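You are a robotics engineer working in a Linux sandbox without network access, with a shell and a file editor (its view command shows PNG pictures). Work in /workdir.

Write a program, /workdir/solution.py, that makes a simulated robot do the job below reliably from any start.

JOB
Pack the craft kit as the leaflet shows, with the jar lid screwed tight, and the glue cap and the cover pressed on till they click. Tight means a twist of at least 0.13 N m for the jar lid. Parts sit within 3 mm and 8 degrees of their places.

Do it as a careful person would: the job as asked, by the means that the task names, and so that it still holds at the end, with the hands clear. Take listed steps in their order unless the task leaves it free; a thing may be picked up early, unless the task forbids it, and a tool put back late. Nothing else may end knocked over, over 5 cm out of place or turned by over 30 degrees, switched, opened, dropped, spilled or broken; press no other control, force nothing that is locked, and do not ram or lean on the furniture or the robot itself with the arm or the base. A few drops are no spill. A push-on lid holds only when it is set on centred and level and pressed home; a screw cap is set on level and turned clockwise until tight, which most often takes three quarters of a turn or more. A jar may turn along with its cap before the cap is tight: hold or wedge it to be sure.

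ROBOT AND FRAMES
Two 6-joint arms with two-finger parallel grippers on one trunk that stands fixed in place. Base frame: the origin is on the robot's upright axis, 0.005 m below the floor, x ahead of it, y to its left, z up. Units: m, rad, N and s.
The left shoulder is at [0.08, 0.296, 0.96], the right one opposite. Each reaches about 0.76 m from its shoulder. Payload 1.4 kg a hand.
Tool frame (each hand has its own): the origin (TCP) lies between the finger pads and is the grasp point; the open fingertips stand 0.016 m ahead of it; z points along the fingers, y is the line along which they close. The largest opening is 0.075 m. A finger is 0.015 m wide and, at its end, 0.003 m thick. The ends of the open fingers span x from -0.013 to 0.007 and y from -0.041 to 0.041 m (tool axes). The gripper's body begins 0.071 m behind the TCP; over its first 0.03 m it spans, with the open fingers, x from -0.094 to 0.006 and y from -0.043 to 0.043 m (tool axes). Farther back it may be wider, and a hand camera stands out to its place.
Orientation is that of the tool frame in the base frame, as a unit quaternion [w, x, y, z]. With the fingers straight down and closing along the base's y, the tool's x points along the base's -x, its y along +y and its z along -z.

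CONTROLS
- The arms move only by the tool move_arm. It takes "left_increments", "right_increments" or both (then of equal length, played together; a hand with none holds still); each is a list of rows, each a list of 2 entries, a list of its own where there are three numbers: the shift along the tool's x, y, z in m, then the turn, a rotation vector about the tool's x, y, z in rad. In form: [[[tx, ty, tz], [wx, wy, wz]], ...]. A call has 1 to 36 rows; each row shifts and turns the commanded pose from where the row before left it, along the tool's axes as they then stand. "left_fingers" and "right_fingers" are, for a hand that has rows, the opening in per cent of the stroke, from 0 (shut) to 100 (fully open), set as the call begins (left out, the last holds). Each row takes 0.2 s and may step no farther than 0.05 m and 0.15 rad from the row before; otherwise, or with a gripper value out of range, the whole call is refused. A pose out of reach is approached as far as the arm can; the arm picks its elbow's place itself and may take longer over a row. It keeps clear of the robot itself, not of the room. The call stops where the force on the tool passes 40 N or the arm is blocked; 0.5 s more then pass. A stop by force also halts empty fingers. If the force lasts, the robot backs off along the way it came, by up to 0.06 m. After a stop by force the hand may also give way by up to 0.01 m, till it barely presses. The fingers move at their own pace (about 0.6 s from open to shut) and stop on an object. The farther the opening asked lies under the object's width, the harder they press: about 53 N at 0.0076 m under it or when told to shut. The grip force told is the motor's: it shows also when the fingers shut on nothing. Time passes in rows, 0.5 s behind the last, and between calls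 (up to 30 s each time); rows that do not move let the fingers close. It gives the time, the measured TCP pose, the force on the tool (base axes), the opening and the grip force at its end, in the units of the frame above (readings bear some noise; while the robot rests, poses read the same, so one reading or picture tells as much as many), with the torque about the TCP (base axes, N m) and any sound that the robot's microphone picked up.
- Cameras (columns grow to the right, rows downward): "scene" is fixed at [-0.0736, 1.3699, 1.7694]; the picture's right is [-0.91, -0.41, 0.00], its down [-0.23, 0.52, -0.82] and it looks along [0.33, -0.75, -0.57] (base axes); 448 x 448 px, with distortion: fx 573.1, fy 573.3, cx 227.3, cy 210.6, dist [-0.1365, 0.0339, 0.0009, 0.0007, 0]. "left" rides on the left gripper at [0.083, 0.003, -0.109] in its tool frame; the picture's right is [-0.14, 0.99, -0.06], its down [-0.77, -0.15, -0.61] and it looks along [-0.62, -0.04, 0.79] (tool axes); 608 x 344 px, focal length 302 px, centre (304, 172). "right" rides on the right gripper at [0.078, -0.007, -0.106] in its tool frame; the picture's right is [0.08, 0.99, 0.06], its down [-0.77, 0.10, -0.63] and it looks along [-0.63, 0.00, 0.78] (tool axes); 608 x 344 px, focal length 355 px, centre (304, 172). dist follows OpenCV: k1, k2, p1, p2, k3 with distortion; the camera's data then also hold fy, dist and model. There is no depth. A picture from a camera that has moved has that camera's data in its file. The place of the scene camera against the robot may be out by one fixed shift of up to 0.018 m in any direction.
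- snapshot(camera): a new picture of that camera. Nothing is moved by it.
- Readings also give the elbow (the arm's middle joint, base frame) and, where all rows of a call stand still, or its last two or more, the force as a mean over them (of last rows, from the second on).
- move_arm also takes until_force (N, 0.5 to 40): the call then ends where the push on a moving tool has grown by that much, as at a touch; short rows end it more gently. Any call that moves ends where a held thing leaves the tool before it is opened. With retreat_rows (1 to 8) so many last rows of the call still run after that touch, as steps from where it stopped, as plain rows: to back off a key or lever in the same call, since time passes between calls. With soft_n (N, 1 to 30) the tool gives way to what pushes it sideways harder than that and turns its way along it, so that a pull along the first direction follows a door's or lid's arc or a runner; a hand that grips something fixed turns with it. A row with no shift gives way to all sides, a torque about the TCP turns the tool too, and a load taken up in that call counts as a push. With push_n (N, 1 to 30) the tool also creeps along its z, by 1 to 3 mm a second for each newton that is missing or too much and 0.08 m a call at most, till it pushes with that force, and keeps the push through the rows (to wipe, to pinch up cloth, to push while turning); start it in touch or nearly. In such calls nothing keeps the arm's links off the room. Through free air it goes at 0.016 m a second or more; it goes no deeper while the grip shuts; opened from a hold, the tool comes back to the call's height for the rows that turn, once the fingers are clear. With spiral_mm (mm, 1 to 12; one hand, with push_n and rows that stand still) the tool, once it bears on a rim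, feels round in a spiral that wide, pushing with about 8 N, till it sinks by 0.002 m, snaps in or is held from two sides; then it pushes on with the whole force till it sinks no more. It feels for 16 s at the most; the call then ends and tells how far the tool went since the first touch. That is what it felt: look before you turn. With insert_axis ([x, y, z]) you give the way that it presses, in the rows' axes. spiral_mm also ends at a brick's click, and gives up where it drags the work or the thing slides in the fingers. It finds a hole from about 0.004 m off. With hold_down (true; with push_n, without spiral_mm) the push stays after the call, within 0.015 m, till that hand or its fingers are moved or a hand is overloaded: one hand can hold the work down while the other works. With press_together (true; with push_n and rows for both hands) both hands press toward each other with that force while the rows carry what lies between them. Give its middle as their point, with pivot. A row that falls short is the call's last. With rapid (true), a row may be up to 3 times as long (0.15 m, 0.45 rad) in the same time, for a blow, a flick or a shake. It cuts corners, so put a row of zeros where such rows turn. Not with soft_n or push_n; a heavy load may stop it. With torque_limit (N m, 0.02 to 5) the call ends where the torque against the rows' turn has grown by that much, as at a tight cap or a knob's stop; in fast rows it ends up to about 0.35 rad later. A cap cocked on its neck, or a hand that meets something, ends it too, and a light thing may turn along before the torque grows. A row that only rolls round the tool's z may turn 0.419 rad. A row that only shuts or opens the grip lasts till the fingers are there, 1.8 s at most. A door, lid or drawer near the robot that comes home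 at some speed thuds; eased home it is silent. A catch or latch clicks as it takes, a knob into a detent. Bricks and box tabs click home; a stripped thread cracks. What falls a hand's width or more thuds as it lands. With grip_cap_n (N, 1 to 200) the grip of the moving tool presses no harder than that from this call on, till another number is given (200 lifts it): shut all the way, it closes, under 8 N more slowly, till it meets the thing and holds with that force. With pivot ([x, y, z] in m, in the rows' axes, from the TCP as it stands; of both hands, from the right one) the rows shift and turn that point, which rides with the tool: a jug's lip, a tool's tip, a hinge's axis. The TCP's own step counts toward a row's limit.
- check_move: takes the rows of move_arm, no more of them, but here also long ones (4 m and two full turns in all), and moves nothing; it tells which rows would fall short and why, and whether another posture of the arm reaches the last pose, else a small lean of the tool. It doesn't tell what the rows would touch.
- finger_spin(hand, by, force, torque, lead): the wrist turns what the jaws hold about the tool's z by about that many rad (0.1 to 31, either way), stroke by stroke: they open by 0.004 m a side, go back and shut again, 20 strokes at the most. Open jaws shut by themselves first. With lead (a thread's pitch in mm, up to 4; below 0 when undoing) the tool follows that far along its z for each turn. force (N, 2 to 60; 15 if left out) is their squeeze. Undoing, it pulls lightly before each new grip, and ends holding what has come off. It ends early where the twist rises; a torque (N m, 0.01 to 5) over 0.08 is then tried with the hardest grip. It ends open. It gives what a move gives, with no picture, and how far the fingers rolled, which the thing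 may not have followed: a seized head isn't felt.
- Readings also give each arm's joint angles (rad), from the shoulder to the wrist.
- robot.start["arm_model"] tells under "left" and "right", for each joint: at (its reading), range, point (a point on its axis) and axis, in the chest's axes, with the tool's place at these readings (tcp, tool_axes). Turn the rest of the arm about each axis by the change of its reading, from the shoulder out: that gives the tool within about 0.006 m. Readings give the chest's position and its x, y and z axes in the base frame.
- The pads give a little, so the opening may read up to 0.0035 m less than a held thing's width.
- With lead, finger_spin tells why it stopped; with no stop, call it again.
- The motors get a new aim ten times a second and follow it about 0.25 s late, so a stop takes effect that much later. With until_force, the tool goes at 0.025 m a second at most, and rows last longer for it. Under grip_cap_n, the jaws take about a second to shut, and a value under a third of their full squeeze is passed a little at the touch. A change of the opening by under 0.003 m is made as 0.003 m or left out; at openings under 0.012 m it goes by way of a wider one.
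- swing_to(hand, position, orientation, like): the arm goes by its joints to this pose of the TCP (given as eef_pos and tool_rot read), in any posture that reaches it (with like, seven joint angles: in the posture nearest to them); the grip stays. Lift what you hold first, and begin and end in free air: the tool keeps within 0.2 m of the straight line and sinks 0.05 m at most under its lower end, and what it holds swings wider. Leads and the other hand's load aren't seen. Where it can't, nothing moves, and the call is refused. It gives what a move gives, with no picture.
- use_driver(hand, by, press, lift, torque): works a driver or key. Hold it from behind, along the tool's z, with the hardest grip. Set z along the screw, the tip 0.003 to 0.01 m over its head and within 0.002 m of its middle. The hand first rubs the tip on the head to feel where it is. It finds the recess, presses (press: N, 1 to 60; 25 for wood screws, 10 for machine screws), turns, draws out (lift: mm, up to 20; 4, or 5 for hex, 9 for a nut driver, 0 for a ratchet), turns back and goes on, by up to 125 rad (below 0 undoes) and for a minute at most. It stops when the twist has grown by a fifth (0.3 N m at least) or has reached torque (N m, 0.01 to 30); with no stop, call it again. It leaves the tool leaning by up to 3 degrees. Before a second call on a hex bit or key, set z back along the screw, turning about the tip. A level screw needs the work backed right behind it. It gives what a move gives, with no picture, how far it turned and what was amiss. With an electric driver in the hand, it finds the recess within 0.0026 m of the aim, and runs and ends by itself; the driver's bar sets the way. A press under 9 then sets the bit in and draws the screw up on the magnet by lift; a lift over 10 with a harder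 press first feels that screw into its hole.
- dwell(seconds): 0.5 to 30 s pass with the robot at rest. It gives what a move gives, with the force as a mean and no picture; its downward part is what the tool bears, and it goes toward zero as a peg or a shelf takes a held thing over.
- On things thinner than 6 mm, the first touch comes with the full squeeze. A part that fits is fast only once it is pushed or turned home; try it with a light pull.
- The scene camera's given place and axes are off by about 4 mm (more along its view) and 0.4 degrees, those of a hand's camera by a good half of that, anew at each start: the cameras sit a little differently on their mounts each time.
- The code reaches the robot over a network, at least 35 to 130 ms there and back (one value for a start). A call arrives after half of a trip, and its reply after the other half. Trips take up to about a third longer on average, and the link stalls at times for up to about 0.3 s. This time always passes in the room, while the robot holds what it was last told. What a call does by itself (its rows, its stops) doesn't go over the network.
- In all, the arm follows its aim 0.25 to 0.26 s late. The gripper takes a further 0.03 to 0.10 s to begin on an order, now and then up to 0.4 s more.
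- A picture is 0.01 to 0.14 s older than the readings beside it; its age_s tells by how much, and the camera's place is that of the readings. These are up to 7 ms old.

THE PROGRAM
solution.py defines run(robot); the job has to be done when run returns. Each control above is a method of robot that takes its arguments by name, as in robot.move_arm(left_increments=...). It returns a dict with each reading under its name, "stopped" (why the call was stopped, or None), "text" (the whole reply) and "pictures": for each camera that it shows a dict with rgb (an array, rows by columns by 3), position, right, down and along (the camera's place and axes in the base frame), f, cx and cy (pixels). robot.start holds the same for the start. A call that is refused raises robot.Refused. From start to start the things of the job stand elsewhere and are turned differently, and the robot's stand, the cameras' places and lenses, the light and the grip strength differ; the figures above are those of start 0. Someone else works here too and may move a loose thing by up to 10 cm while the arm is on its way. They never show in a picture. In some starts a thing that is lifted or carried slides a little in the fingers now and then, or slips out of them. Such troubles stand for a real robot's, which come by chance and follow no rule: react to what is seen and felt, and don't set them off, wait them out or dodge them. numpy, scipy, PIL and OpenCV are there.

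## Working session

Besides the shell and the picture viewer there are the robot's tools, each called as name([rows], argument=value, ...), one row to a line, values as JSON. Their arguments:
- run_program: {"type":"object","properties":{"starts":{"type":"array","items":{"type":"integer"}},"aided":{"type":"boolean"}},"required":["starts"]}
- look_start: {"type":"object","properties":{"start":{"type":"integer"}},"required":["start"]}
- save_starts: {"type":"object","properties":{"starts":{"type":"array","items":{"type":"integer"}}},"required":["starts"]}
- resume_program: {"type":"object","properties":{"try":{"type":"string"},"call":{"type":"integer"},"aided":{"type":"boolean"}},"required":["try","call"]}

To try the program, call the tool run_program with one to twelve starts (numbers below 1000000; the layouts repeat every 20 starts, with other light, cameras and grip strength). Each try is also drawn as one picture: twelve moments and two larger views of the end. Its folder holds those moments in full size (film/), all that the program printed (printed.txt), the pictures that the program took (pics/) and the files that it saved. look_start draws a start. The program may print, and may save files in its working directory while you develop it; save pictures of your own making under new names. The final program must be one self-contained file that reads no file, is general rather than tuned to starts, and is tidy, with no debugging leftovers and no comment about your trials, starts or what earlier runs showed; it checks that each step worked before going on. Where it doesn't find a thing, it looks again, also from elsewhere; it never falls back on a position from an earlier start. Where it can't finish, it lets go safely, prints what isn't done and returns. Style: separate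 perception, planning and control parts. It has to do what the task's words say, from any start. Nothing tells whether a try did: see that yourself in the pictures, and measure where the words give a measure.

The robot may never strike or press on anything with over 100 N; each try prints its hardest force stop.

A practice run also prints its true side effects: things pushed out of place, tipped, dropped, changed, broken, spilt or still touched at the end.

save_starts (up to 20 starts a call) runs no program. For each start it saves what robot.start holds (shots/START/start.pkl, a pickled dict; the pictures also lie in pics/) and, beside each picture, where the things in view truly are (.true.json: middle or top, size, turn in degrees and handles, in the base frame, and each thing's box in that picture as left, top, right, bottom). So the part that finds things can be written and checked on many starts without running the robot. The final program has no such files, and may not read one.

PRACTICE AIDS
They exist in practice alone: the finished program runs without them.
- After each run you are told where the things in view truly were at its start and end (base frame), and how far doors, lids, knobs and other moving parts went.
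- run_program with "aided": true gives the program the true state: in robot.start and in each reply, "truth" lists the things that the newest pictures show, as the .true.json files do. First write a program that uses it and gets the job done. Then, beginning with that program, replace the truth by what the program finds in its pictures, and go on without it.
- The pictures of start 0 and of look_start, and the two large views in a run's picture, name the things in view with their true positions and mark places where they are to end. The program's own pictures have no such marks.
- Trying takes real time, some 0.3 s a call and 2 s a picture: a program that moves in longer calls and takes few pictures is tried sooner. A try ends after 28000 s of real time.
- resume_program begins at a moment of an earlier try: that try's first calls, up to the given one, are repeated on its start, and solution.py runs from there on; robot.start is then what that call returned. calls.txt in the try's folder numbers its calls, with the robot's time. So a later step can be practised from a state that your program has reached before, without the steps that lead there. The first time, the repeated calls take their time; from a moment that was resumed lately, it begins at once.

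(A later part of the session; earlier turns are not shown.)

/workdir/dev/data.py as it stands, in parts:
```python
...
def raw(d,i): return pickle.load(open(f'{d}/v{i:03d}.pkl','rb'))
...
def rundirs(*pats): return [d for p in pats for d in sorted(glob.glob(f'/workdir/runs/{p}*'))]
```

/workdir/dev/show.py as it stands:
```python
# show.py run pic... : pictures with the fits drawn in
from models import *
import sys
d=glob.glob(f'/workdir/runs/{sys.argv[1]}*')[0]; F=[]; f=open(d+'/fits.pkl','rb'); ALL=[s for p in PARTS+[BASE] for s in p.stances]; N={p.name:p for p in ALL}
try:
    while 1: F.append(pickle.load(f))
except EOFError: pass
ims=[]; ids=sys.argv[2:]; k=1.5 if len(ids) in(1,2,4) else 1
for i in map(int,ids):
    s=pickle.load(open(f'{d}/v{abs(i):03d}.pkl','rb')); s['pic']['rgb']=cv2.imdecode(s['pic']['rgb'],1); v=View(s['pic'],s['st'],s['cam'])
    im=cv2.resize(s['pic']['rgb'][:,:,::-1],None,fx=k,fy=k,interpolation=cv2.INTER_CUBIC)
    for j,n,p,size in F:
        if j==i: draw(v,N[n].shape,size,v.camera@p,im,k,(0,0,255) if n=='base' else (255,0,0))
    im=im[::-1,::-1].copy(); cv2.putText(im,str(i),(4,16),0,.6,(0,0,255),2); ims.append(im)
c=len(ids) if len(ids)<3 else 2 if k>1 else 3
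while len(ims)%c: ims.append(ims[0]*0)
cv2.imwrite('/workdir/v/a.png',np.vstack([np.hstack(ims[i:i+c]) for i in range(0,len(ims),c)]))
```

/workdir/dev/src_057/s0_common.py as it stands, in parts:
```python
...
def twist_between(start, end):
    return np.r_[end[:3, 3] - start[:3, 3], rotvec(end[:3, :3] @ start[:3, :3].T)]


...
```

run_program(starts=[239,240,241,242,243,244,245,246,247,248,249,250], aided=true)

```text
start 239: the program ran to its end; ended at 739 s after 480 calls; force stops 0; side effects: none; picture: runs/058_start239/film.png
truly, at the start (base frame, m): kit base middle [0.441, 0.102, 0.765], turned -70.0 degrees; chalk pastel middle [0.368, 0.263, 0.752], turned 29.0 degrees; chalk pastel middle [0.416, 0.511, 0.752], turned -107.0 degrees; chalk pastel middle [0.303, -0.129, 0.752], turned -38.0 degrees; chalk pastel middle [0.469, 0.26, 0.752], turned 100.0 degrees; glue bottle middle [0.314, 0.391, 0.774], turned -76.0 degrees; glitter jar middle [0.307, 0.25, 0.766], turned 115.0 degrees; yarn spool middle [0.582, 0.01, 0.765], turned 80.0 degrees; sticker roll middle [0.3, 0.12, 0.754], turned 131.0 degrees; stamp block middle [0.328, -0.333, 0.758], turned -83.0 degrees; bottle cap middle [0.242, 0.428, 0.754], turned -82.0 degrees; jar lid middle [0.441, 0.362, 0.75], turned 143.0 degrees; kit cover middle [0.52, -0.209, 0.794], turned 79.0 degrees; venus ball middle [0.345, 0.707, 0.77], turned -88.0 degrees; jupiter ball middle [0.511, 0.69, 0.779], turned -73.0 degrees; saturn ball middle [0.459, 0.753, 0.774], turned -51.0 degrees
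truly, at the end (base frame, m): kit base middle [0.397, 0.019, 0.765], turned -71.0 degrees; chalk pastel middle [0.345, 0.094, 0.762], turned 109.0 degrees; chalk pastel middle [0.356, 0.064, 0.762], turned -71.0 degrees; chalk pastel middle [0.366, 0.034, 0.762], turned -71.0 degrees; chalk pastel middle [0.377, 0.004, 0.762], turned 109.0 degrees; glue bottle middle [0.408, 0.109, 0.783], turned -112.0 degrees; glitter jar middle [0.426, 0.052, 0.775], turned 117.0 degrees; yarn spool middle [0.446, -0.004, 0.781], turned 59.0 degrees; sticker roll middle [0.422, -0.057, 0.771], turned 7.0 degrees; stamp block middle [0.376, -0.035, 0.767], turned -71.0 degrees; bottle cap middle [0.408, 0.109, 0.808], turned -80.0 degrees; jar lid middle [0.426, 0.052, 0.794], turned 164.0 degrees; kit cover middle [0.397, 0.019, 0.799], turned 109.0 degrees

start 240: the program ran to its end; ended at 1043 s after 633 calls; force stops 0; side effects: none; picture: runs/058_start240/film.png
truly, at the start (base frame, m): kit base middle [0.588, 0.074, 0.764], turned -92.0 degrees; chalk pastel middle [0.464, 0.04, 0.752], turned -100.0 degrees; chalk pastel middle [0.415, -0.121, 0.752], turned 105.0 degrees; chalk pastel middle [0.414, 0.426, 0.752], turned 3.0 degrees; chalk pastel middle [0.472, 0.243, 0.752], turned -157.0 degrees; glue bottle middle [0.67, 0.228, 0.773], turned 165.0 degrees; glitter jar middle [0.417, 0.175, 0.765], turned -108.0 degrees; yarn spool middle [0.345, 0.202, 0.765], turned -150.0 degrees; sticker roll middle [0.47, -0.014, 0.754], turned 114.0 degrees; stamp block middle [0.578, 0.331, 0.758], turned -127.0 degrees; bottle cap middle [0.363, -0.214, 0.754], turned -15.0 degrees; jar lid middle [0.78, -0.135, 0.75], turned 38.0 degrees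; kit cover middle [0.546, -0.215, 0.793], turned -65.0 degrees; venus ball middle [0.359, 0.626, 0.77], turned -89.0 degrees; jupiter ball middle [0.536, 0.598, 0.78], turned -100.0 degrees
truly, at the end (base frame, m): kit base middle [0.4, 0.055, 0.764], turned -87.0 degrees; chalk pastel middle [0.37, 0.14, 0.762], turned -87.0 degrees; chalk pastel middle [0.372, 0.109, 0.762], turned -87.0 degrees; chalk pastel middle [0.374, 0.077, 0.762], turned 93.0 degrees; chalk pastel middle [0.376, 0.046, 0.762], turned -87.0 degrees; glue bottle middle [0.433, 0.137, 0.783], turned 125.0 degrees; glitter jar middle [0.437, 0.078, 0.775], turned -133.0 degrees; yarn spool middle [0.441, 0.019, 0.781], turned -167.0 degrees; sticker roll middle [0.404, -0.024, 0.771], turned 91.0 degrees; stamp block middle [0.365, 0.01, 0.767], turned 93.0 degrees; bottle cap middle [0.433, 0.137, 0.807], turned 40.0 degrees; jar lid middle [0.437, 0.078, 0.793], turned 66.0 degrees; kit cover middle [0.4, 0.055, 0.798], turned -87.0 degrees

start 241: the program ran to its end; ended at 955 s after 622 calls; force stops 0; side effects: none; picture: runs/058_start241/film.png
truly, at the start (base frame, m): kit base middle [0.67, 0.087, 0.75], turned 104.0 degrees; chalk pastel middle [0.457, 0.024, 0.737], turned -156.0 degrees; chalk pastel middle [0.414, -0.068, 0.737], turned -64.0 degrees; chalk pastel middle [0.431, 0.273, 0.737], turned 19.0 degrees; chalk pastel middle [0.641, 0.495, 0.737], turned 26.0 degrees; glue bottle middle [0.595, 0.357, 0.759], turned -99.0 degrees; glitter jar middle [0.58, 0.266, 0.751], turned 36.0 degrees; yarn spool middle [0.401, 0.384, 0.75], turned -160.0 degrees; sticker roll middle [0.504, 0.316, 0.74], turned 36.0 degrees; stamp block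 middle [0.457, 0.208, 0.743], turned 38.0 degrees; bottle cap middle [0.442, 0.106, 0.74], turned -85.0 degrees; jar lid middle [0.383, -0.127, 0.736], turned -29.0 degrees; kit cover middle [0.582, -0.214, 0.778], turned 106.0 degrees
truly, at the end (base frame, m): kit base middle [0.431, 0.036, 0.75], turned 91.0 degrees; chalk pastel middle [0.458, -0.049, 0.747], turned 91.0 degrees; chalk pastel middle [0.457, -0.018, 0.747], turned -89.0 degrees; chalk pastel middle [0.456, 0.013, 0.747], turned 91.0 degrees; chalk pastel middle [0.455, 0.043, 0.747], turned -89.0 degrees; glue bottle middle [0.395, -0.044, 0.768], turned -147.0 degrees; glitter jar middle [0.394, 0.015, 0.76], turned 66.0 degrees; yarn spool middle [0.392, 0.074, 0.766], turned 159.0 degrees; sticker roll middle [0.429, 0.116, 0.756], turned 19.0 degrees; stamp block middle [0.467, 0.079, 0.753], turned 1.0 degrees; bottle cap middle [0.395, -0.044, 0.792], turned -107.0 degrees; jar lid middle [0.394, 0.015, 0.778], turned 42.0 degrees; kit cover middle [0.431, 0.036, 0.783], turned 92.0 degrees
the pink chalk has moved
the pink chalk has moved

start 242: the program ran to its end; ended at 914 s after 608 calls; force stops 0; side effects: none; picture: runs/058_start242/film.png
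truly, at the start (base frame, m): kit base middle [0.583, -0.236, 0.753], turned -96.0 degrees; chalk pastel middle [0.593, 0.182, 0.741], turned 132.0 degrees; chalk pastel middle [0.376, -0.089, 0.741], turned 176.0 degrees; chalk pastel middle [0.589, 0.271, 0.741], turned -14.0 degrees; chalk pastel middle [0.503, -0.015, 0.741], turned -39.0 degrees; glue bottle middle [0.431, -0.175, 0.762], turned -92.0 degrees; glitter jar middle [0.491, 0.155, 0.754], turned 180.0 degrees; yarn spool middle [0.392, -0.269, 0.754], turned 132.0 degrees; sticker roll middle [0.714, -0.361, 0.743], turned -72.0 degrees; stamp block middle [0.472, 0.047, 0.746], turned 129.0 degrees; bottle cap middle [0.68, -0.081, 0.743], turned 85.0 degrees; jar lid middle [0.415, -0.388, 0.739], turned 176.0 degrees; kit cover middle [0.477, -0.506, 0.782], turned -12.0 degrees; venus ball middle [0.533, 0.451, 0.759], turned -104.0 degrees; neptune ball middle [0.509, 0.583, 0.762], turned -127.0 degrees; saturn ball middle [0.594, 0.457, 0.763], turned -97.0 degrees
truly, at the end (base frame, m): kit base middle [0.44, -0.296, 0.753], turned -95.0 degrees; chalk pastel middle [0.424, -0.207, 0.75], turned 85.0 degrees; chalk pastel middle [0.421, -0.238, 0.75], turned 85.0 degrees; chalk pastel middle [0.418, -0.269, 0.75], turned -95.0 degrees; chalk pastel middle [0.415, -0.301, 0.75], turned -95.0 degrees; glue bottle middle [0.486, -0.218, 0.772], turned -100.0 degrees; glitter jar middle [0.481, -0.278, 0.764], turned 106.0 degrees; yarn spool middle [0.476, -0.337, 0.77], turned 122.0 degrees; sticker roll middle [0.433, -0.375, 0.759], turned -158.0 degrees; stamp block middle [0.399, -0.335, 0.756], turned 85.0 degrees; bottle cap middle [0.486, -0.218, 0.796], turned 82.0 degrees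; jar lid middle [0.481, -0.278, 0.782], turned 14.0 degrees; kit cover middle [0.44, -0.296, 0.787], turned 85.0 degrees; venus ball middle [0.533, 0.451, 0.759], turned -104.0 degrees

start 243: the program ran to its end; ended at 924 s after 606 calls; force stops 0; side effects: none; picture: runs/058_start243/film.png
truly, at the start (base frame, m): kit base middle [0.554, -0.046, 0.751], turned -105.0 degrees; chalk pastel middle [0.544, 0.186, 0.738], turned -51.0 degrees; chalk pastel middle [0.772, 0.232, 0.738], turned 174.0 degrees; chalk pastel middle [0.36, 0.039, 0.738], turned 139.0 degrees; chalk pastel middle [0.415, -0.063, 0.738], turned 1.0 degrees; glue bottle middle [0.466, 0.218, 0.76], turned 70.0 degrees; glitter jar middle [0.389, 0.314, 0.752], turned -26.0 degrees; yarn spool middle [0.455, 0.042, 0.751], turned -99.0 degrees; sticker roll middle [0.384, 0.173, 0.741], turned -115.0 degrees; stamp block middle [0.602, 0.125, 0.744], turned -82.0 degrees; bottle cap middle [0.413, -0.215, 0.741], turned 177.0 degrees; jar lid middle [0.572, 0.293, 0.736], turned 102.0 degrees; kit cover middle [0.548, -0.411, 0.779], turned -13.0 degrees
truly, at the end (base frame, m): kit base middle [0.373, 0.019, 0.751], turned -92.0 degrees; chalk pastel middle [0.352, 0.106, 0.748], turned -92.0 degrees; chalk pastel middle [0.351, 0.075, 0.748], turned -92.0 degrees; chalk pastel middle [0.35, 0.044, 0.748], turned -92.0 degrees; chalk pastel middle [0.349, 0.013, 0.748], turned -92.0 degrees; glue bottle middle [0.415, 0.097, 0.769], turned 55.0 degrees; glitter jar middle [0.411, 0.038, 0.761], turned -77.0 degrees; yarn spool middle [0.409, -0.02, 0.767], turned -106.0 degrees; sticker roll middle [0.368, -0.06, 0.757], turned -178.0 degrees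; stamp block middle [0.334, -0.023, 0.753], turned 178.0 degrees; bottle cap middle [0.415, 0.097, 0.793], turned -154.0 degrees; jar lid middle [0.411, 0.038, 0.779], turned -11.0 degrees; kit cover middle [0.373, 0.019, 0.784], turned 87.0 degrees
the pink chalk has moved
the yellow chalk isn't in its seat

start 244: the program ran to its end; ended at 786 s after 489 calls; force stops 0; side effects: none; picture: runs/058_start244/film.png
truly, at the start (base frame, m): kit base middle [0.612, 0.111, 0.765], turned 10.0 degrees; chalk pastel middle [0.658, 0.359, 0.753], turned -168.0 degrees; chalk pastel middle [0.521, 0.261, 0.753], turned 99.0 degrees; chalk pastel middle [0.431, 0.079, 0.753], turned -91.0 degrees; chalk pastel middle [0.395, 0.152, 0.753], turned 123.0 degrees; glue bottle middle [0.597, 0.229, 0.774], turned -161.0 degrees; glitter jar middle [0.436, 0.26, 0.766], turned -138.0 degrees; yarn spool middle [0.56, -0.446, 0.766], turned -168.0 degrees; sticker roll middle [0.414, -0.141, 0.755], turned 144.0 degrees; stamp block middle [0.465, 0.362, 0.759], turned -171.0 degrees; bottle cap middle [0.446, 0.181, 0.755], turned -48.0 degrees; jar lid middle [0.512, -0.159, 0.751], turned 85.0 degrees; kit cover middle [0.631, -0.258, 0.794], turned -62.0 degrees; venus ball middle [0.456, 0.593, 0.771], turned -99.0 degrees; saturn ball middle [0.537, 0.561, 0.775], turned -88.0 degrees
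truly, at the end (base frame, m): kit base middle [0.433, 0.031, 0.765], turned -2.0 degrees; chalk pastel middle [0.346, 0.01, 0.763], turned 178.0 degrees; chalk pastel middle [0.377, 0.009, 0.763], turned -2.0 degrees; chalk pastel middle [0.409, 0.016, 0.766], turned 178.0 degrees; chalk pastel middle [0.439, 0.007, 0.763], turned -2.0 degrees; glue bottle middle [0.355, 0.072, 0.784], turned 174.0 degrees; glitter jar middle [0.414, 0.07, 0.776], turned 161.0 degrees; yarn spool middle [0.472, 0.068, 0.782], turned -137.0 degrees; sticker roll middle [0.512, 0.026, 0.772], turned -178.0 degrees; stamp block middle [0.475, -0.008, 0.768], turned 178.0 degrees; bottle cap middle [0.355, 0.072, 0.808], turned -66.0 degrees; jar lid middle [0.414, 0.07, 0.794], turned -9.0 degrees; kit cover middle [0.433, 0.031, 0.799], turned -2.0 degrees

start 245: the program ran to its end; ended at 838 s after 579 calls; force stops 0; side effects: none; picture: runs/058_start245/film.png
truly, at the start (base frame, m): kit base middle [0.503, -0.013, 0.752], turned -167.0 degrees; chalk pastel middle [0.327, 0.002, 0.74], turned 116.0 degrees; chalk pastel middle [0.429, -0.195, 0.74], turned -124.0 degrees; chalk pastel middle [0.343, 0.072, 0.74], turned -122.0 degrees; chalk pastel middle [0.299, 0.201, 0.74], turned 121.0 degrees; glue bottle middle [0.387, 0.363, 0.761], turned 113.0 degrees; glitter jar middle [0.646, -0.13, 0.753], turned 131.0 degrees; yarn spool middle [0.627, 0.141, 0.752], turned 134.0 degrees; sticker roll middle [0.533, 0.372, 0.742], turned -45.0 degrees; stamp block middle [0.422, 0.1, 0.745], turned 132.0 degrees; bottle cap middle [0.531, -0.225, 0.742], turned -46.0 degrees; jar lid middle [0.497, -0.134, 0.738], turned -4.0 degrees; kit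 cover middle [0.602, -0.323, 0.781], turned -137.0 degrees; venus ball middle [0.442, 0.601, 0.758], turned -110.0 degrees; neptune ball middle [0.446, 0.658, 0.76], turned -88.0 degrees; mercury ball middle [0.491, 0.697, 0.756], turned -129.0 degrees
truly, at the end (base frame, m): kit base middle [0.394, -0.035, 0.752], turned -167.0 degrees; chalk pastel middle [0.474, 0.007, 0.749], turned 13.0 degrees; chalk pastel middle [0.443, 0.001, 0.749], turned 13.0 degrees; chalk pastel middle [0.412, -0.006, 0.749], turned -167.0 degrees; chalk pastel middle [0.381, -0.013, 0.749], turned 13.0 degrees; glue bottle middle [0.481, -0.055, 0.771], turned 62.0 degrees; glitter jar middle [0.422, -0.068, 0.763], turned 141.0 degrees; yarn spool middle [0.365, -0.081, 0.769], turned 62.0 degrees; sticker roll middle [0.316, -0.051, 0.758], turned -127.0 degrees; stamp block middle [0.343, -0.008, 0.755], turned 103.0 degrees; bottle cap middle [0.481, -0.055, 0.795], turned 173.0 degrees; jar lid middle [0.422, -0.068, 0.781], turned 171.0 degrees; kit cover middle [0.394, -0.035, 0.786], turned -167.0 degrees

start 246: the program ran to its end; ended at 762 s after 493 calls; force stops 0; side effects: none; picture: runs/058_start246/film.png
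truly, at the start (base frame, m): kit base middle [0.497, 0.026, 0.767], turned -136.0 degrees; chalk pastel middle [0.522, 0.196, 0.755], turned 6.0 degrees; chalk pastel middle [0.388, 0.413, 0.755], turned -123.0 degrees; chalk pastel middle [0.361, 0.239, 0.755], turned 172.0 degrees; chalk pastel middle [0.287, -0.067, 0.755], turned -83.0 degrees; glue bottle middle [0.362, -0.269, 0.776], turned 129.0 degrees; glitter jar middle [0.347, 0.14, 0.768], turned -109.0 degrees; yarn spool middle [0.608, 0.163, 0.768], turned 56.0 degrees; sticker roll middle [0.406, -0.213, 0.757], turned -19.0 degrees; stamp block middle [0.591, 0.311, 0.761], turned -56.0 degrees; bottle cap middle [0.46, 0.188, 0.757], turned -178.0 degrees; jar lid middle [0.267, 0.385, 0.753], turned 83.0 degrees; kit cover middle [0.564, -0.295, 0.795], turned 141.0 degrees; leaflet middle [0.747, 0.161, 0.88], turned -86.0 degrees
truly, at the end (base frame, m): kit base middle [0.367, -0.037, 0.767], turned -112.0 degrees; chalk pastel middle [0.377, 0.051, 0.764], turned 68.0 degrees; chalk pastel middle [0.365, 0.023, 0.764], turned -112.0 degrees; chalk pastel middle [0.353, -0.006, 0.764], turned -112.0 degrees; chalk pastel middle [0.343, -0.033, 0.764], turned -112.0 degrees; glue bottle middle [0.431, 0.022, 0.785], turned 162.0 degrees; glitter jar middle [0.409, -0.032, 0.777], turned 162.0 degrees; yarn spool middle [0.388, -0.086, 0.783], turned -2.0 degrees; sticker roll middle [0.337, -0.108, 0.773], turned 70.0 degrees; stamp block middle [0.317, -0.061, 0.77], turned 158.0 degrees; bottle cap middle [0.431, 0.022, 0.809], turned -114.0 degrees; jar lid middle [0.409, -0.032, 0.795], turned -10.0 degrees; kit cover middle [0.367, -0.037, 0.8], turned -112.0 degrees
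the base has moved

start 247: the program ran to its end; ended at 848 s after 549 calls; force stops 0; side effects: none; picture: runs/058_start247/film.png
truly, at the start (base frame, m): kit base middle [0.481, 0.108, 0.753], turned 118.0 degrees; chalk pastel middle [0.421, 0.299, 0.741], turned 169.0 degrees; chalk pastel middle [0.624, 0.021, 0.741], turned -36.0 degrees; chalk pastel middle [0.233, 0.213, 0.741], turned -49.0 degrees; chalk pastel middle [0.33, 0.29, 0.741], turned 49.0 degrees; glue bottle middle [0.404, -0.096, 0.763], turned -102.0 degrees; glitter jar middle [0.303, 0.053, 0.754], turned -116.0 degrees; yarn spool middle [0.291, 0.179, 0.754], turned -110.0 degrees; sticker roll middle [0.544, 0.351, 0.743], turned -66.0 degrees; stamp block middle [0.558, 0.255, 0.747], turned -150.0 degrees; bottle cap middle [0.534, -0.111, 0.743], turned -7.0 degrees; jar lid middle [0.654, -0.097, 0.739], turned -171.0 degrees; kit cover middle [0.767, -0.322, 0.783], turned 121.0 degrees
truly, at the end (base frame, m): kit base middle [0.422, 0.05, 0.753], turned 92.0 degrees; chalk pastel middle [0.45, -0.038, 0.751], turned 92.0 degrees; chalk pastel middle [0.449, -0.006, 0.751], turned 92.0 degrees; chalk pastel middle [0.447, 0.026, 0.751], turned -88.0 degrees; chalk pastel middle [0.446, 0.058, 0.751], turned 92.0 degrees; glue bottle middle [0.386, -0.034, 0.772], turned -121.0 degrees; glitter jar middle [0.384, 0.027, 0.764], turned -157.0 degrees; yarn spool middle [0.381, 0.087, 0.771], turned -111.0 degrees; sticker roll middle [0.42, 0.131, 0.76], turned -128.0 degrees; stamp block middle [0.458, 0.096, 0.756], turned -178.0 degrees; bottle cap middle [0.386, -0.034, 0.797], turned 0.0 degrees; jar lid middle [0.384, 0.027, 0.783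], turned -43.0 degrees; kit cover middle [0.422, 0.05, 0.788], turned 92.0 degrees
the cover isn't where it was

start 248: the program ran to its end; ended at 805 s after 550 calls; force stops 0; side effects: none; picture: runs/058_start248/film.png
truly, at the start (base frame, m): kit base middle [0.503, -0.023, 0.757], turned 168.0 degrees; chalk pastel middle [0.306, 0.157, 0.744], turned -162.0 degrees; chalk pastel middle [0.567, 0.191, 0.744], turned -142.0 degrees; chalk pastel middle [0.407, -0.262, 0.744], turned -117.0 degrees; chalk pastel middle [0.468, 0.386, 0.744], turned -4.0 degrees; glue bottle middle [0.479, 0.139, 0.767], turned -164.0 degrees; glitter jar middle [0.319, -0.105, 0.758], turned -11.0 degrees; yarn spool middle [0.572, 0.082, 0.758], turned 97.0 degrees; sticker roll middle [0.668, 0.281, 0.747], turned 55.0 degrees; stamp block middle [0.309, 0.048, 0.75], turned -71.0 degrees; bottle cap middle [0.4, -0.306, 0.747], turned -30.0 degrees; jar lid middle [0.632, 0.2, 0.742], turned -96.0 degrees; kit cover middle [0.596, -0.358, 0.788], turned 131.0 degrees; venus ball middle [0.395, 0.639, 0.762], turned -116.0 degrees; saturn ball middle [0.459, 0.648, 0.766], turned -122.0 degrees; jupiter ball middle [0.551, 0.619, 0.771], turned -88.0 degrees
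truly, at the end (base frame, m): kit base middle [0.42, -0.007, 0.757], turned 155.0 degrees; chalk pastel middle [0.514, -0.02, 0.754], turned 155.0 degrees; chalk pastel middle [0.484, -0.007, 0.754], turned -25.0 degrees; chalk pastel middle [0.454, 0.006, 0.754], turned -25.0 degrees; chalk pastel middle [0.425, 0.019, 0.754], turned 155.0 degrees; glue bottle middle [0.48, -0.078, 0.777], turned 177.0 degrees; glitter jar middle [0.423, -0.052, 0.768], turned -29.0 degrees; yarn spool middle [0.367, -0.026, 0.775], turned 72.0 degrees; sticker roll middle [0.345, 0.028, 0.764], turned 16.0 degrees; stamp block middle [0.397, 0.047, 0.76], turned -25.0 degrees; bottle cap middle [0.48, -0.078, 0.802], turned -4.0 degrees; jar lid middle [0.423, -0.052, 0.787], turned 103.0 degrees; kit cover middle [0.42, -0.007, 0.793], turned 156.0 degrees

start 249: the program ran to its end; ended at 1039 s after 654 calls; force stops 1, the hardest at 61 N; side effects: none; picture: runs/058_start249/film.png
truly, at the start (base frame, m): kit base middle [0.566, 0.092, 0.755], turned -93.0 degrees; chalk pastel middle [0.46, -0.1, 0.742], turned -180.0 degrees; chalk pastel middle [0.508, 0.263, 0.742], turned 179.0 degrees; chalk pastel middle [0.35, -0.044, 0.742], turned -72.0 degrees; chalk pastel middle [0.703, 0.172, 0.742], turned -157.0 degrees; glue bottle middle [0.458, 0.108, 0.764], turned -84.0 degrees; glitter jar middle [0.475, 0.315, 0.756], turned 70.0 degrees; yarn spool middle [0.452, 0.198, 0.755], turned -25.0 degrees; sticker roll middle [0.692, 0.35, 0.745], turned 176.0 degrees; stamp block middle [0.437, -0.017, 0.748], turned 172.0 degrees; bottle cap middle [0.371, 0.459, 0.745], turned 105.0 degrees; jar lid middle [0.593, 0.482, 0.74],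 turned -100.0 degrees; kit cover middle [0.605, -0.267, 0.785], turned 137.0 degrees; venus ball middle [0.376, 0.731, 0.76], turned -51.0 degrees; saturn ball middle [0.434, 0.71, 0.764], turned -67.0 degrees; neptune ball middle [0.343, 0.783, 0.763], turned -48.0 degrees
truly, at the end (base frame, m): kit base middle [0.381, 0.057, 0.755], turned -90.0 degrees; chalk pastel middle [0.356, 0.146, 0.752], turned -90.0 degrees; chalk pastel middle [0.356, 0.114, 0.752], turned 90.0 degrees; chalk pastel middle [0.356, 0.082, 0.752], turned -90.0 degrees; chalk pastel middle [0.356, 0.05, 0.752], turned 90.0 degrees; glue bottle middle [0.419, 0.14, 0.774], turned -93.0 degrees; glitter jar middle [0.42, 0.079, 0.766], turned -37.0 degrees; yarn spool middle [0.42, 0.018, 0.772], turned -4.0 degrees; sticker roll middle [0.38, -0.025, 0.761], turned 84.0 degrees; stamp block middle [0.342, 0.013, 0.758], turned 90.0 degrees; bottle cap middle [0.419, 0.14, 0.799], turned 84.0 degrees; jar lid middle [0.42, 0.079, 0.785], turned 39.0 degrees; kit cover middle [0.381, 0.057, 0.79], turned -90.0 degrees
stopped in row 3 (left hand): the force on the tool passed its limit at 61 N (the readings are from after the stop); the commanded pose is now the measured one
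the pink chalk has moved

start 250: the program ran to its end; ended at 856 s after 579 calls; force stops 0; side effects: none; picture: runs/058_start250/film.png
truly, at the start (base frame, m): kit base middle [0.517, -0.05, 0.762], turned -91.0 degrees; chalk pastel middle [0.369, -0.134, 0.75], turned 132.0 degrees; chalk pastel middle [0.333, -0.265, 0.75], turned -46.0 degrees; chalk pastel middle [0.486, 0.182, 0.75], turned 173.0 degrees; chalk pastel middle [0.635, -0.148, 0.75], turned -28.0 degrees; glue bottle middle [0.386, -0.432, 0.772], turned 36.0 degrees; glitter jar middle [0.646, -0.056, 0.763], turned -103.0 degrees; yarn spool middle [0.406, 0.261, 0.763], turned -49.0 degrees; sticker roll middle [0.357, -0.062, 0.752], turned 43.0 degrees; stamp block middle [0.417, 0.079, 0.756], turned 46.0 degrees; bottle cap middle [0.431, -0.273, 0.752], turned 143.0 degrees; jar lid middle [0.343, 0.035, 0.748], turned 124.0 degrees; kit cover middle [0.623, -0.411, 0.792], turned -122.0 degrees
truly, at the end (base frame, m): kit base middle [0.458, -0.269, 0.762], turned -107.0 degrees; chalk pastel middle [0.459, -0.177, 0.76], turned 73.0 degrees; chalk pastel middle [0.45, -0.208, 0.76], turned -107.0 degrees; chalk pastel middle [0.441, -0.239, 0.76], turned 73.0 degrees; chalk pastel middle [0.432, -0.269, 0.76], turned -107.0 degrees; glue bottle middle [0.519, -0.201, 0.781], turned 15.0 degrees; glitter jar middle [0.501, -0.259, 0.773], turned 163.0 degrees; yarn spool middle [0.484, -0.317, 0.779], turned -110.0 degrees; sticker roll middle [0.434, -0.346, 0.769], turned -93.0 degrees; stamp block middle [0.409, -0.3, 0.765], turned -17.0 degrees; bottle cap middle [0.519, -0.201, 0.806], turned 150.0 degrees; jar lid middle [0.501, -0.259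, 0.792], turned -162.0 degrees; kit cover middle [0.458, -0.269, 0.797], turned -106.0 degrees
```

```bash
cd /workdir && W=150 dev/summ 058; grep -nE "grey chalk" runs/058_start244/log.txt | grep -E "MOVE|DONE|seated|DOUBT"
```

```text
== 058_start239 moves 18 gauges 55 sunk 15
1413:END [] cpu88
== 058_start240 moves 30 gauges 46 sunk 13
1530:END [] cpu119
== 058_start241 moves 25 gauges 55 sunk 14
403:SETBACK the pink chalk has moved
410:SETBACK the pink chalk has moved
1476:END [] cpu93
== 058_start242 moves 26 gauges 52 sunk 13
1685:END [] cpu98
== 058_start243 moves 25 gauges 47 sunk 13
348: DOUBT yellow chalk False TRUE [-30.8   0.1] z[ 0.5 14.5] tilt0 yaw-1.0
354: DOUBT yellow chalk False TRUE [-30.8   0.1] z[ 0.5 14.5] tilt0 yaw-1.0
518:SETBACK the pink chalk has moved
1329: DOUBT yellow chalk False TRUE [-0.1 -0.3] z[ 0.5 14.5] tilt0 yaw0.0
1335: DOUBT pink chalk False TRUE [-0.8  0.9] z[ 0.5 14.5] tilt0 yaw0.0
1356: DOUBT yellow chalk False TRUE [-0.1 -0.3] z[ 0.5 14.5] tilt0 yaw0.0
1366: DOUBT yellow chalk False TRUE [-0.1 -0.3] z[ 0.5 14.5] tilt0 yaw0.0
1367:SETBACK the yellow chalk isn't in its seat
1404: DOUBT yellow chalk False TRUE [-0.1 -0.3] z[ 0.5 14.5] tilt0 yaw0.0
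1493:END [] cpu97
== 058_start244 moves 20 gauges 51 sunk 14
1282:END [] cpu89
== 058_start245 moves 20 gauges 69 sunk 14
1373:END [] cpu90
== 058_start246 moves 21 gauges 47 sunk 13
87:SETBACK the base has moved
1156:END [] cpu82
== 058_start247 moves 24 gauges 43 sunk 13
1228:SETBACK the cover isn't where it was
1305: DOUBT sticker roll False TRUE [-0.8  1.1] z[ 0.4 20.4] tilt0 yaw-220.0
1403:END [] cpu93
== 058_start248 moves 20 gauges 61 sunk 14
1305:END [] cpu82
== 058_start249 moves 28 gauges 56 sunk 14
743:  !#237 move l n6 t381.2 [399.  273.  750.2] F [-3.4 -1.   6.8] Mz 0.15 o 0.0639  stops so far: 1, the hardest at 61 N | stopped in row 3 (left ha
744:SETBACK stopped in row 3 (left hand): the force on the tool passed its limit at 61 N (the readings are from after the stop); the commanded pose is
792:SETBACK the pink chalk has moved
2033:END [] cpu112
== 058_start250 moves 24 gauges 49 sunk 14
1288: DOUBT grey chalk False TRUE [ 0.8 -1.1] z[-0.7 14.3] tilt0 yaw180.0
1377:END [] cpu88
41:MOVE @39 grey chalk relay left lean0 w15 cost1.2 [429.5  67.4] [500. 200.] cpu49
294:MOVE @131 grey chalk seat left lean0 w15 cost0.0 [500.8 199.3] [406.6  -5.3] cpu59
389: seated grey chalk True TRUE [0.8 1.3] z[-0.5 20.5] tilt6 yaw180.0
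390: DONE grey chalk TRUE [0.8 1.3] z[-0.5 20.5] tilt6 yaw180.0
1202: seated grey chalk True TRUE [0.4 0.7] z[-0.5 20.5] tilt6 yaw180.0
```

```bash
cd /workdir && dev/ctx 058_start244 318,390 grey; sed -n 1195,1203p runs/058_start244/log.txt | grep grey; echo; dev/ctx 058_start249 700,748 'pink' | tail -32
```

```text
 #140 move l n8 t231.7 [492.8 212.8 793.8] F [ 0.4 -0.3 -1.4] Mz 0.0 o 0.0133 
 fit 56 grey chalk q0.78 c0.07 sh0.43 n101 [-0.1 0.3 0.2 -0. -0. 0. ]
 fit 56 grey chalk q0.78 c0.07 sh0.42 n100 [ 0.1 0.2 -0. -0. -0.3 0. ]
 #142 move l n18 t236.2 [409.1 12.1 806.7] F [ 0.2 -0.3 0.9] Mz 0.02 o 0.0133 
 fit 57 grey chalk q0.85 c0.75 sh0.43 n101 [-0.1 0.3 0.5 -0. 0. -0. ]
 fit 57 grey chalk q0.84 c0.75 sh0.43 n101 [-0.1 0.2 0.3 -0.3 0. -0. ]
 gauge [-0.6 -0.3 28.2 0. -0.3 0.3] TRUE [-1.2 0.2] z[28.5 43.5] tilt0 yaw181.0
 #144 move l n7 t238.5 [409.7 11.7 788.5] F [0.2 0.8 0.2] Mz 0.05 o 0.0133 uf 
 fit 58 grey chalk q0.85 c0.71 sh0.43 n101 [ 0. -0.1 -0.1 -0. 0. 0. ]
 fit 58 grey chalk q0.86 c0.71 sh0.42 n100 [-0. -0.2 -0.2 -0.2 0. 0. ]
 gauge [-0.6 -1.4 10.1 -0.1 0.1 -0.1] TRUE [-1.1 -0.8] z[10.5 24.5] tilt0 yaw180.0
 #146 move l n2 t239.9 [410.5 13.6 786.8] F [ 3.8 -4. -1. ] Mz 0.02 o 0.0133 uf 
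 #147 move l n2 t240.9 [410.5 12.3 788.4] F [ 2.4 -3.1 0.4] Mz 0.01 o 0.0133 uf 
 #148 move l n2 t242.0 [410.2 13.3 787.7] F [ 2. -2.3 0.1] Mz 0.04 o 0.0133 uf 
 fit 59 grey chalk q0.86 c0.71 sh0.43 n101 [ 0.1 0.1 0.1 0. -0. -0. ]
 fit 59 grey chalk q0.86 c0.71 sh0.43 n101 [ 0.1 0.1 0.1 0. -0. -0. ]
 gauge [-0.8 0.7 8.7 0.1 0.4 -0. ] TRUE [-1.2 1.2] z[ 8.5 23.5] tilt0 yaw180.0
 #150 move l n2 t243.3 [411.1 13.1 789.3] F [-1.3 0. -0.2] Mz 0.03 o 0.0133 uf 
 fit 60 grey chalk q0.86 c0.71 sh0.43 n101 [-0.1 -0. -0. -0. 0. 0. ]
 fit 60 grey chalk q0.85 c0.72 sh0.42 n100 [-0.1 -0.1 -0.1 -0.1 0. -0. ]
 gauge [ 0.4 -0.1 10.1 -0.1 0. -0. ] TRUE [-0.2 0.3] z[10.5 24.5] tilt0 yaw180.0
 #152 move l n9 t246.1 [410. 14.8 782. ] F [-1. -0.6 7.2] Mz -0.01 o 0.0136 
 fit 61 grey chalk q0.81 c0.78 sh0.38 n84 [-0.3 -1.4 -1.7 0.1 -0. 0. ]
 fit 61 grey chalk q0.86 c0.77 sh0.38 n83 [-0.1 0.1 -0.3 1.9 -0.2 0. ]
 gaugeS [-0.6 0.1 2.7 0.7 -0.5 -0.1] TRUE [-0.3 2.3] z[ 3.5 20.5] tilt3 yaw180.0
 #154 move l n5 t248.2 [410.7 15.4 782. ] F [-5.4 4.1 3.9] Mz -0.02 o 0.0136 
 #155 move l n5 t249.9 [411.9 14.7 790.3] F [ 0.7 0.5 -1.3] Mz 0.01 o 0.0136 
 fit 62 grey chalk q0.79 c0.73 sh0.42 n100 [-0.1 0.4 0.3 0.2 -0. 0. ]
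 fit 62 grey chalk q0.83 c0.73 sh0.42 n100 [ 0.1 1.3 1.2 1.6 -0.1 0. ]
 gauge [ 1.1 0.1 9.4 0.8 -0.8 0.1] TRUE [1.7 2.4] z[ 9.5 27.5] tilt3 yaw181.0
 #157 move l n2 t251.2 [411.3 14.4 789.7] F [-1. 1.1 -0.8] Mz -0.01 o 0.0136 uf 
 fit 63 grey chalk q0.79 c0.78 sh0.42 n99 [ 0.1 0.2 0.2 0.2 -0. -0. ]
 fit 63 grey chalk q0.85 c0.78 sh0.42 n99 [ 0.3 1.2 1.2 1.7 -0.1 -0. ]
 gauge [ 0.1 -0.3 9.7 -0.2 0.2 -0.2] TRUE [0.8 1.3] z[10.5 26.5] tilt2 yaw180.0
 #159 move l n8 t253.8 [411.3 15.3 781.9] F [ 1.4 -3.2 5.1] Mz -0.01 o 0.0136 
 fit 64 grey chalk q0.75 c0.73 sh0.38 n84 [-0.1 -0.8 -0.7 0.2 -0. 0. ]
 fit 64 grey chalk q0.83 c0.73 sh0.38 n83 [ 0.1 1.1 0.9 2.6 -0.2 0. ]
 gaugeS [ 0.2 -0.6 2.3 0.2 -0.5 0. ] TRUE [0.8 1.3] z[ 2.5 20.5] tilt3 yaw180.0
 #161 move l n5 t255.7 [411.7 15.2 782.1] F [-3.9 3.1 1. ] Mz -0.05 o 0.0136 
 #162 move l n2 t257.4 [411.5 14.9 782.4] F [ 0.3 -1.1 1.7] Mz -0.01 o 0.0234 
 #163 move l n7 t259.4 [412. 15.8 801.9] F [ 0.8 -0.3 -1.1] Mz 0.0 o 0.0234 
 fit 65 grey chalk q0.82 c0.96 sh1.00 n221 [ 0.4 0.9 1.4 5.1 -0.5 0.3]
 fit 65 grey chalk q0.76 c0.96 sh1.00 n224 [ 0.1 -1.9 0.2 0. -0. 0.5]
 DONE grey chalk TRUE [0.8 1.3] z[-0.5 20.5] tilt6 yaw180.0
    fit 151 grey chalk q0.82 c0.90 sh1.00 n181 [ 0.8  1.1  3.1  1.3 -0.8  1.2]
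    fit 151 grey chalk q0.78 c0.91 sh1.00 n182 [-0.4  1.1  0.1  0.  -0.   1.5]
 seated grey chalk True TRUE [0.4 0.7] z[-0.5 20.5] tilt6 yaw180.0

 fit 85 pink chalk q0.61 c0.73 sh0.87 n174 [-1.6 -0.7 5.9 -0.1 0.1 0. ]
 fit 85 pink chalk q0.47 c0.97 sh0.80 n172 [-2.3 -1. 3.8 -0.1 0.1 0. ]
 #234 move l n19 t376.8 [385. 270.1 770.7] F [-0.1 -0.6 1.1] Mz 0.04 o 0.0639 
 fit 86 pink chalk q0.60 c0.03 sh0.77 n164 [-2.2 0.3 -0.1 -0. -0.1 0. ]
 fit 86 pink chalk q0.63 c0.00 sh0.77 n162 [-11.4 0.4 1.2 0.4 3.3 -0. ]
 #236 move l n9 t380.0 [398.9 271.5 749.6] F [-2.1 0.4 10.8] Mz 0.04 o 0.0639 uf 
 !#237 move l n6 t381.2 [399. 273. 750.2] F [-3.4 -1. 6.8] Mz 0.15 o 0.0639  | stopped in row 3 (left hand): the force on the tool
SETBACK stopped in row 3 (left hand): the force on the tool passed its limit at 61 N (the readings are from after the stop); the c
 !#238 move l n5 t382.8 [399.4 272.9 750.9] F [-8. -1.4 13.4] Mz 0.21 o 0.0639 
 !#239 move l n5 t384.4 [417.6 270.8 772.8] F [-0.3 -0.7 -2.5] Mz 0.05 o 0.0639 
 !#240 move l n5 t386.0 [413.4 271.1 766.7] F [1.1 0.5 2.6] Mz -0.03 o 0.0639 
 !#241 move l n7 t388.0 [413. 271. 797.5] F [-0.1 0.4 -3.5] Mz 0.02 o 0.0639 
```

```bash
cd /workdir && grep -n "^MOVE" runs/058_start249/log.txt | sed -n 10,16p | cut -c1-120; dev/ctx 058_start249 640,700 'pink' | grep -v "^ fit" | tail -12;  dev/ctx 058_start249 748,795 'xx' | head -20; cd dev; python show.py 058_start249 84 85 86 87 88 89
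```

```text
670:MOVE @220 pink chalk relay left lean49 w66 cost2.5 [710.1 179.4] [400. 275.] cpu66
784:MOVE @250 pink chalk relay left lean49 w66 cost2.7 [722.3 174.2] [ 475. -125.] cpu69
795:MOVE @256 pink chalk drag left lean46 wNone cost5.2 [732.8 182.1] [654.  195.9] cpu75
814:MOVE @268 pink chalk seat left lean27 w66 cost1.6 [641.2 192. ] [366.2  53.5] cpu76
1004:MOVE @298 stamp seat left lean0 w30 cost0.0 [468.8 398.6] [351.8  16.3] cpu80
1109:MOVE @318 spool seat left lean0 w34 cost0.0 [399.9 374.7] [430.9  20.8] cpu83
1225:MOVE @351 sticker roll relay left lean44 w42 cost1.6 [696.3 360.9] [475. 425.] cpu86
 #219 move r n7 t352.0 [357.3 72.4 791.1] F [ 1.1 0.1 -2.1] Mz 0.06 o 0.0239 
 DONE grey chalk TRUE [0.9 1. ] z[ 0.2 14.2] tilt0 yaw0.0
MOVE @220 pink chalk relay left lean49 w66 cost2.5 [710.1 179.4] [400. 275.] cpu66
 #221 move r n15 t356.5 [ 243. -272.7 1037. ] F [ 0.8 -0.3 -0.2] Mz -0.03 o 0.0201 
 #222 move l n17 t360.6 [684.8 158.9 777.9] F [0.4 0.5 1.1] Mz -0.02 o 0.075 
 #224 move l n2 t361.8 [686.7 163.6 767.5] F [-7.4 2.4 1. ] Mz 0.0 o 0.075 
 #225 move l n2 t362.8 [689.6 162.7 769.6] F [-7.9 2.7 1.4] Mz 0.01 o 0.075 
 #226 move l n2 t363.8 [689.1 163.9 768.3] F [ 5.4 -1.9 0.1] Mz 0.01 o 0.075 
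 #228 move l n8 t366.2 [699. 172.7 757.6] F [-7.2 2.6 1.8] Mz 0.01 o 0.075 uf 
 #229 move l n3 t367.4 [698.6 171.8 754.7] F [-6.6 2. 1.8] Mz -0.02 o 0.075 uf 
 #230 move l n3 t369.2 [699.2 171.4 754.8] F [-6.3 2.1 1.4] Mz -0.01 o 0.0639 {'grip_cap_n': 25} 
 #232 move l n8 t371.6 [698.9 172. 778. ] F [ 5.9 -2.5 -1.3] Mz 0.01 o 0.0639 
 !#241 move l n7 t388.0 [413. 271. 797.5] F [-0.1 0.4 -3.5] Mz 0.02 o 0.0639 
 !#242 move l n19 t392.5 [706.5 169.2 773.7] F [-0.8 -0.8 1. ] Mz -0.04 o 0.0639 
 !#244 move l n7 t395.3 [705.7 170.5 754.9] F [-3.6 2. 7.3] Mz -0.05 o 0.0639 uf 
 !#245 move l n6 t397.1 [706.5 168.5 753.5] F [-8.5 3. 14.4] Mz -0.24 o 0.0639 
 !#246 move l n5 t398.8 [719.6 169.1 771.6] F [ 1.5 -0.5 -1.3] Mz -0.07 o 0.0639 
 !#247 move l n5 t400.4 [718.1 169.8 768.1] F [ 4.4 -2. 1.9] Mz -0.04 o 0.0639 
 !#248 move l n2 t402.4 [718.3 168.7 768.6] F [-0.5 0.8 1.7] Mz -0.02 o 0.0747 
 !#249 move l n8 t404.6 [696. 162.6 785.1] F [ 4.9 -2.7 -1.6] Mz -0.04 o 0.0747 
MOVE @250 pink chalk relay left lean49 w66 cost2.7 [722.3 174.2] [ 475. -125.] cpu69
 !#251 move l n8 t407.9 [695.1 158.5 778.8] F [-3. 0.8 1.8] Mz 0.03 o 0.0747 
 !#253 move l n5 t409.8 [708.6 166.9 768.7] F [-5.9 2.2 0.7] Mz 0.0 o 0.0747 
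SETBACK the pink chalk has moved
 !#255 move l n2 t410.9 [708.6 166.9 768.7] F [-6.6 2.2 1.5] Mz -0.04 o 0.0747 
 !#256 move l n8 t413.1 [708.7 167.1 807.7] F [-1.5 1.1 -1.2] Mz -0.04 o 0.0747 
MOVE @256 pink chalk drag left lean46 wNone cost5.2 [732.8 182.1] [654. 195.9] cpu75
```

View /workdir/v/a.png

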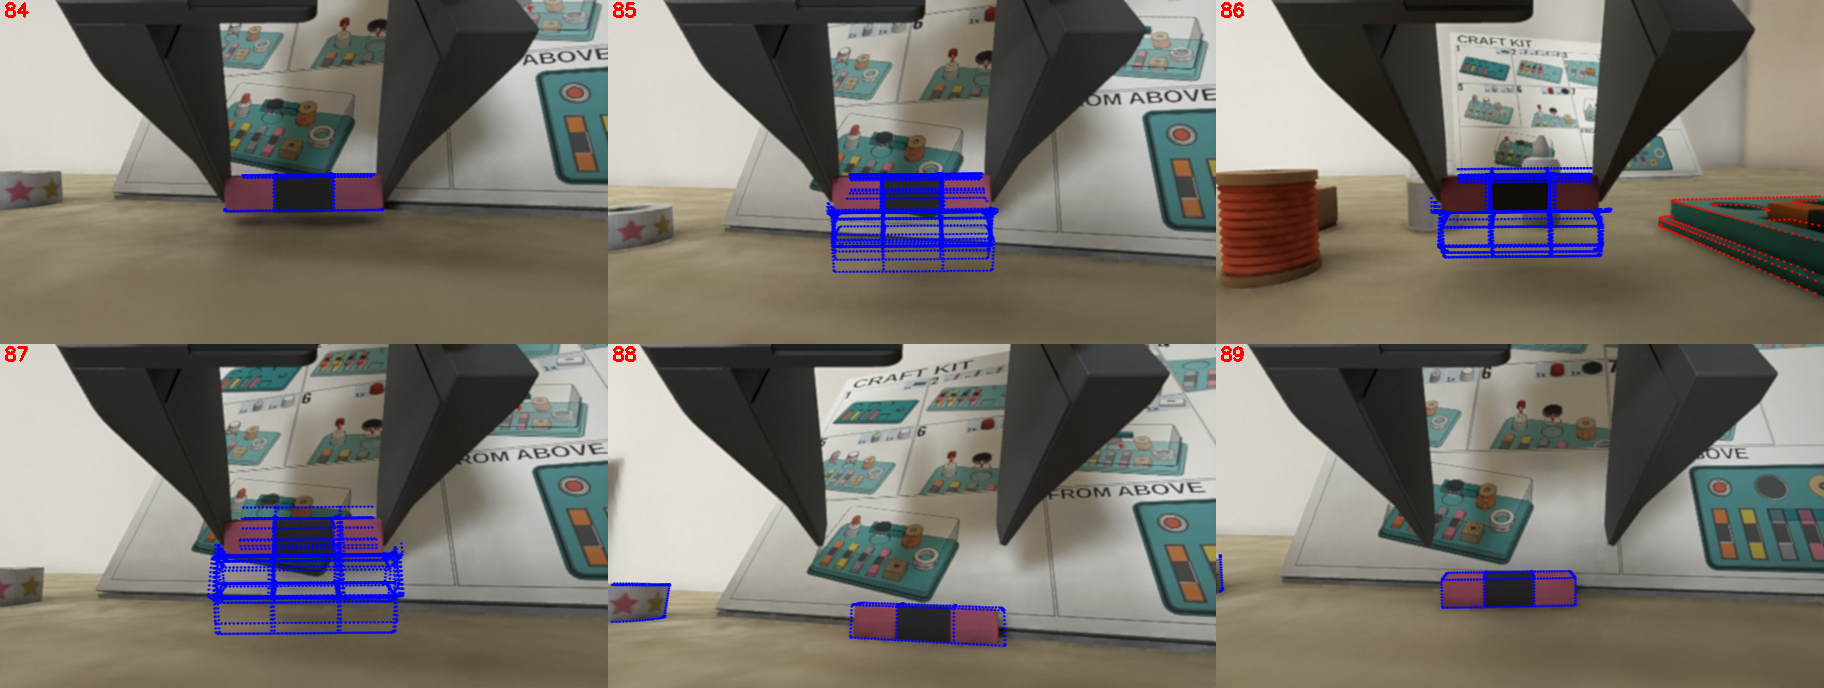

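```bash
cd /workdir && grep -E "fit 8[4-7] pink" runs/058_start249/log.txt | awk '{k=$2; a[k]=a[k] "\n" $0; n[k]++; L[k,n[k]]=$0} END{for(k=84;k<=87;k++){for(i=1;i<=n[k];i++) if(i<=3||i>=n[k]-1) print L[k,i]}}'; cd dev; cat > t_.py <<'EOF'
from data import *
np.set_printoptions(precision=1,suppress=True,linewidth=200)
d=rundirs('058_start249')[0]; a=raw(d,85)['state']['in_hand']
for i in (86,87,88): print(i,twist_between(a,raw(d,i)['state']['in_hand'])*([1000]*3+[57]*3))
EOF
python t_.py; cat t_held.py | head -60
```

```text
    fit 84 pink chalk q0.56 c0.04 sh0.77 n164 [ 1.3  0.6  4.   0.  -0.  -0. ]
    fit 84 pink chalk q0.56 c0.04 sh0.77 n164 [ 0.1  0.  -0.   0.  -0.  -0. ]
    fit 84 pink chalk q0.56 c0.04 sh0.77 n164 [ 0.1  0.  -0.   0.  -0.  -0. ]
    fit 85 pink chalk q0.56 c0.06 sh0.77 n164 [ 0.3  0.2  0.   0.  -0.1 -0. ]
    fit 85 pink chalk q0.59 c0.16 sh0.77 n163 [-0.9 -0.3 -0.1  1.1 -2.5 -0. ]
    fit 85 pink chalk q0.59 c0.16 sh0.77 n163 [-0.9 -0.3 -0.1  1.1 -2.5 -0. ]
    fit 85 pink chalk q0.57 c0.18 sh0.77 n164 [ 0.5  0.2 -0.1  0.2 -0.5 -0. ]
    fit 85 pink chalk q0.53 c0.13 sh0.77 n164 [-1.8 -0.8  0.2  0.1 -0.1 -0. ]
    fit 86 pink chalk q0.60 c0.03 sh0.77 n164 [-2.2  0.3 -0.1 -0.  -0.1  0. ]
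    fit 86 pink chalk q0.63 c0.00 sh0.77 n162 [-11.4   0.4   1.2   0.4   3.3  -0. ]
    fit 86 pink chalk q0.63 c0.00 sh0.77 n162 [-11.4   0.4   1.2   0.4   3.3  -0. ]
    fit 86 pink chalk q0.69 c0.05 sh0.88 n175 [-1.   0.   0.2 -0.  -0.2  0. ]
    fit 86 pink chalk q0.54 c0.00 sh0.77 n162 [ 6.1 -0.6  0.1  0.   0.2 -0. ]
    fit 87 pink chalk q0.55 c0.17 sh0.81 n112 [-1.7 -0.9 -0.1  0.  -0.  -0. ]
    fit 87 pink chalk q0.55 c0.35 sh0.87 n174 [ 1.2  0.6  0.1 -0.7  1.7  0. ]
    fit 87 pink chalk q0.55 c0.35 sh0.87 n174 [ 1.2  0.6  0.1 -0.7  1.7  0. ]
    fit 87 pink chalk q0.58 c0.06 sh0.82 n118 [-0.9 -0.4 -0.6 -1.8  4.1  0. ]
    fit 87 pink chalk q0.55 c0.19 sh0.88 n176 [-0.2 -0.1 -0.2  0.  -0.  -0. ]
86 [-0.2  0.   0.2  0.  -0.1 -0. ]
87 [  8.8  -0.9 -11.1   0.   10.   -0. ]
88 [ 7.3 -0.8 -9.5  0.  10.  -0. ]
from data import *
import sys,re,time,multiprocessing as mp
np.set_printoptions(suppress=True,precision=1,linewidth=200)
def one(d):
    out=[];last=None;F={f[0]:f for f in fits(d) if f[1]=='base'}
    for l in open(d+'/log.txt'):
        m=re.search(r'fit (\d+) (.*?) q([\d.]+)',l)
        if m: last=int(m[1]) if m[2]!='base' else None
        m=re.search(r'gauge(S?) \[(.*?)\] TRUE \[(.*?)\] z\[(.*?)\] tilt(\d+)',l)
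        if m and last in F:
            v,sc=get(d,last); p=sc.held
            before=sc.in_hand.copy(); t0=time.process_time(); ok=sc.observe_held(v,bool(m[1])); t0=time.process_time()-t0
            P=v.tool@sc.in_hand; B=v.camera@F[last][2]; T,t=true_in_base(v,p,inverse(B)@P)
            if T is None: continue
            mid=UP*p.shape.height/2*sc.size
            out.append((d[-12:],last,p.name,m[1],int(m[5]),round(tilt_of(inverse(B)@P)*57.3,1),ok,(apply(inverse(B)@P,mid)-apply(T,mid))*1000,t0))
    return out
if __name__=='__main__':
    R=sum(mp.Pool(2).map(one,rundirs(*sys.argv[2:])),[]); pickle.dump(R,open(f'/tmp/held_{sys.argv[1]}.pkl','wb'))
    print(len(R),'cpu',np.mean([r[-1] for r in R]))
    for k in sorted({r[2].split()[-1] for r in R}):
        a=np.array([r[7] for r in R if r[2].endswith(k)]); print(k,len(a),'xy rms %.2f'%np.sqrt((a[:,:2]**2).sum(1).mean()),'z %.2f %.2f'%(a[:,2].mean(),a[:,2].std()))
    for r in R:
        if abs(r[4]-r[5])>3.5 or not r[6] or norm(r[7][:2])>2.5: print(*r[:-1])
```

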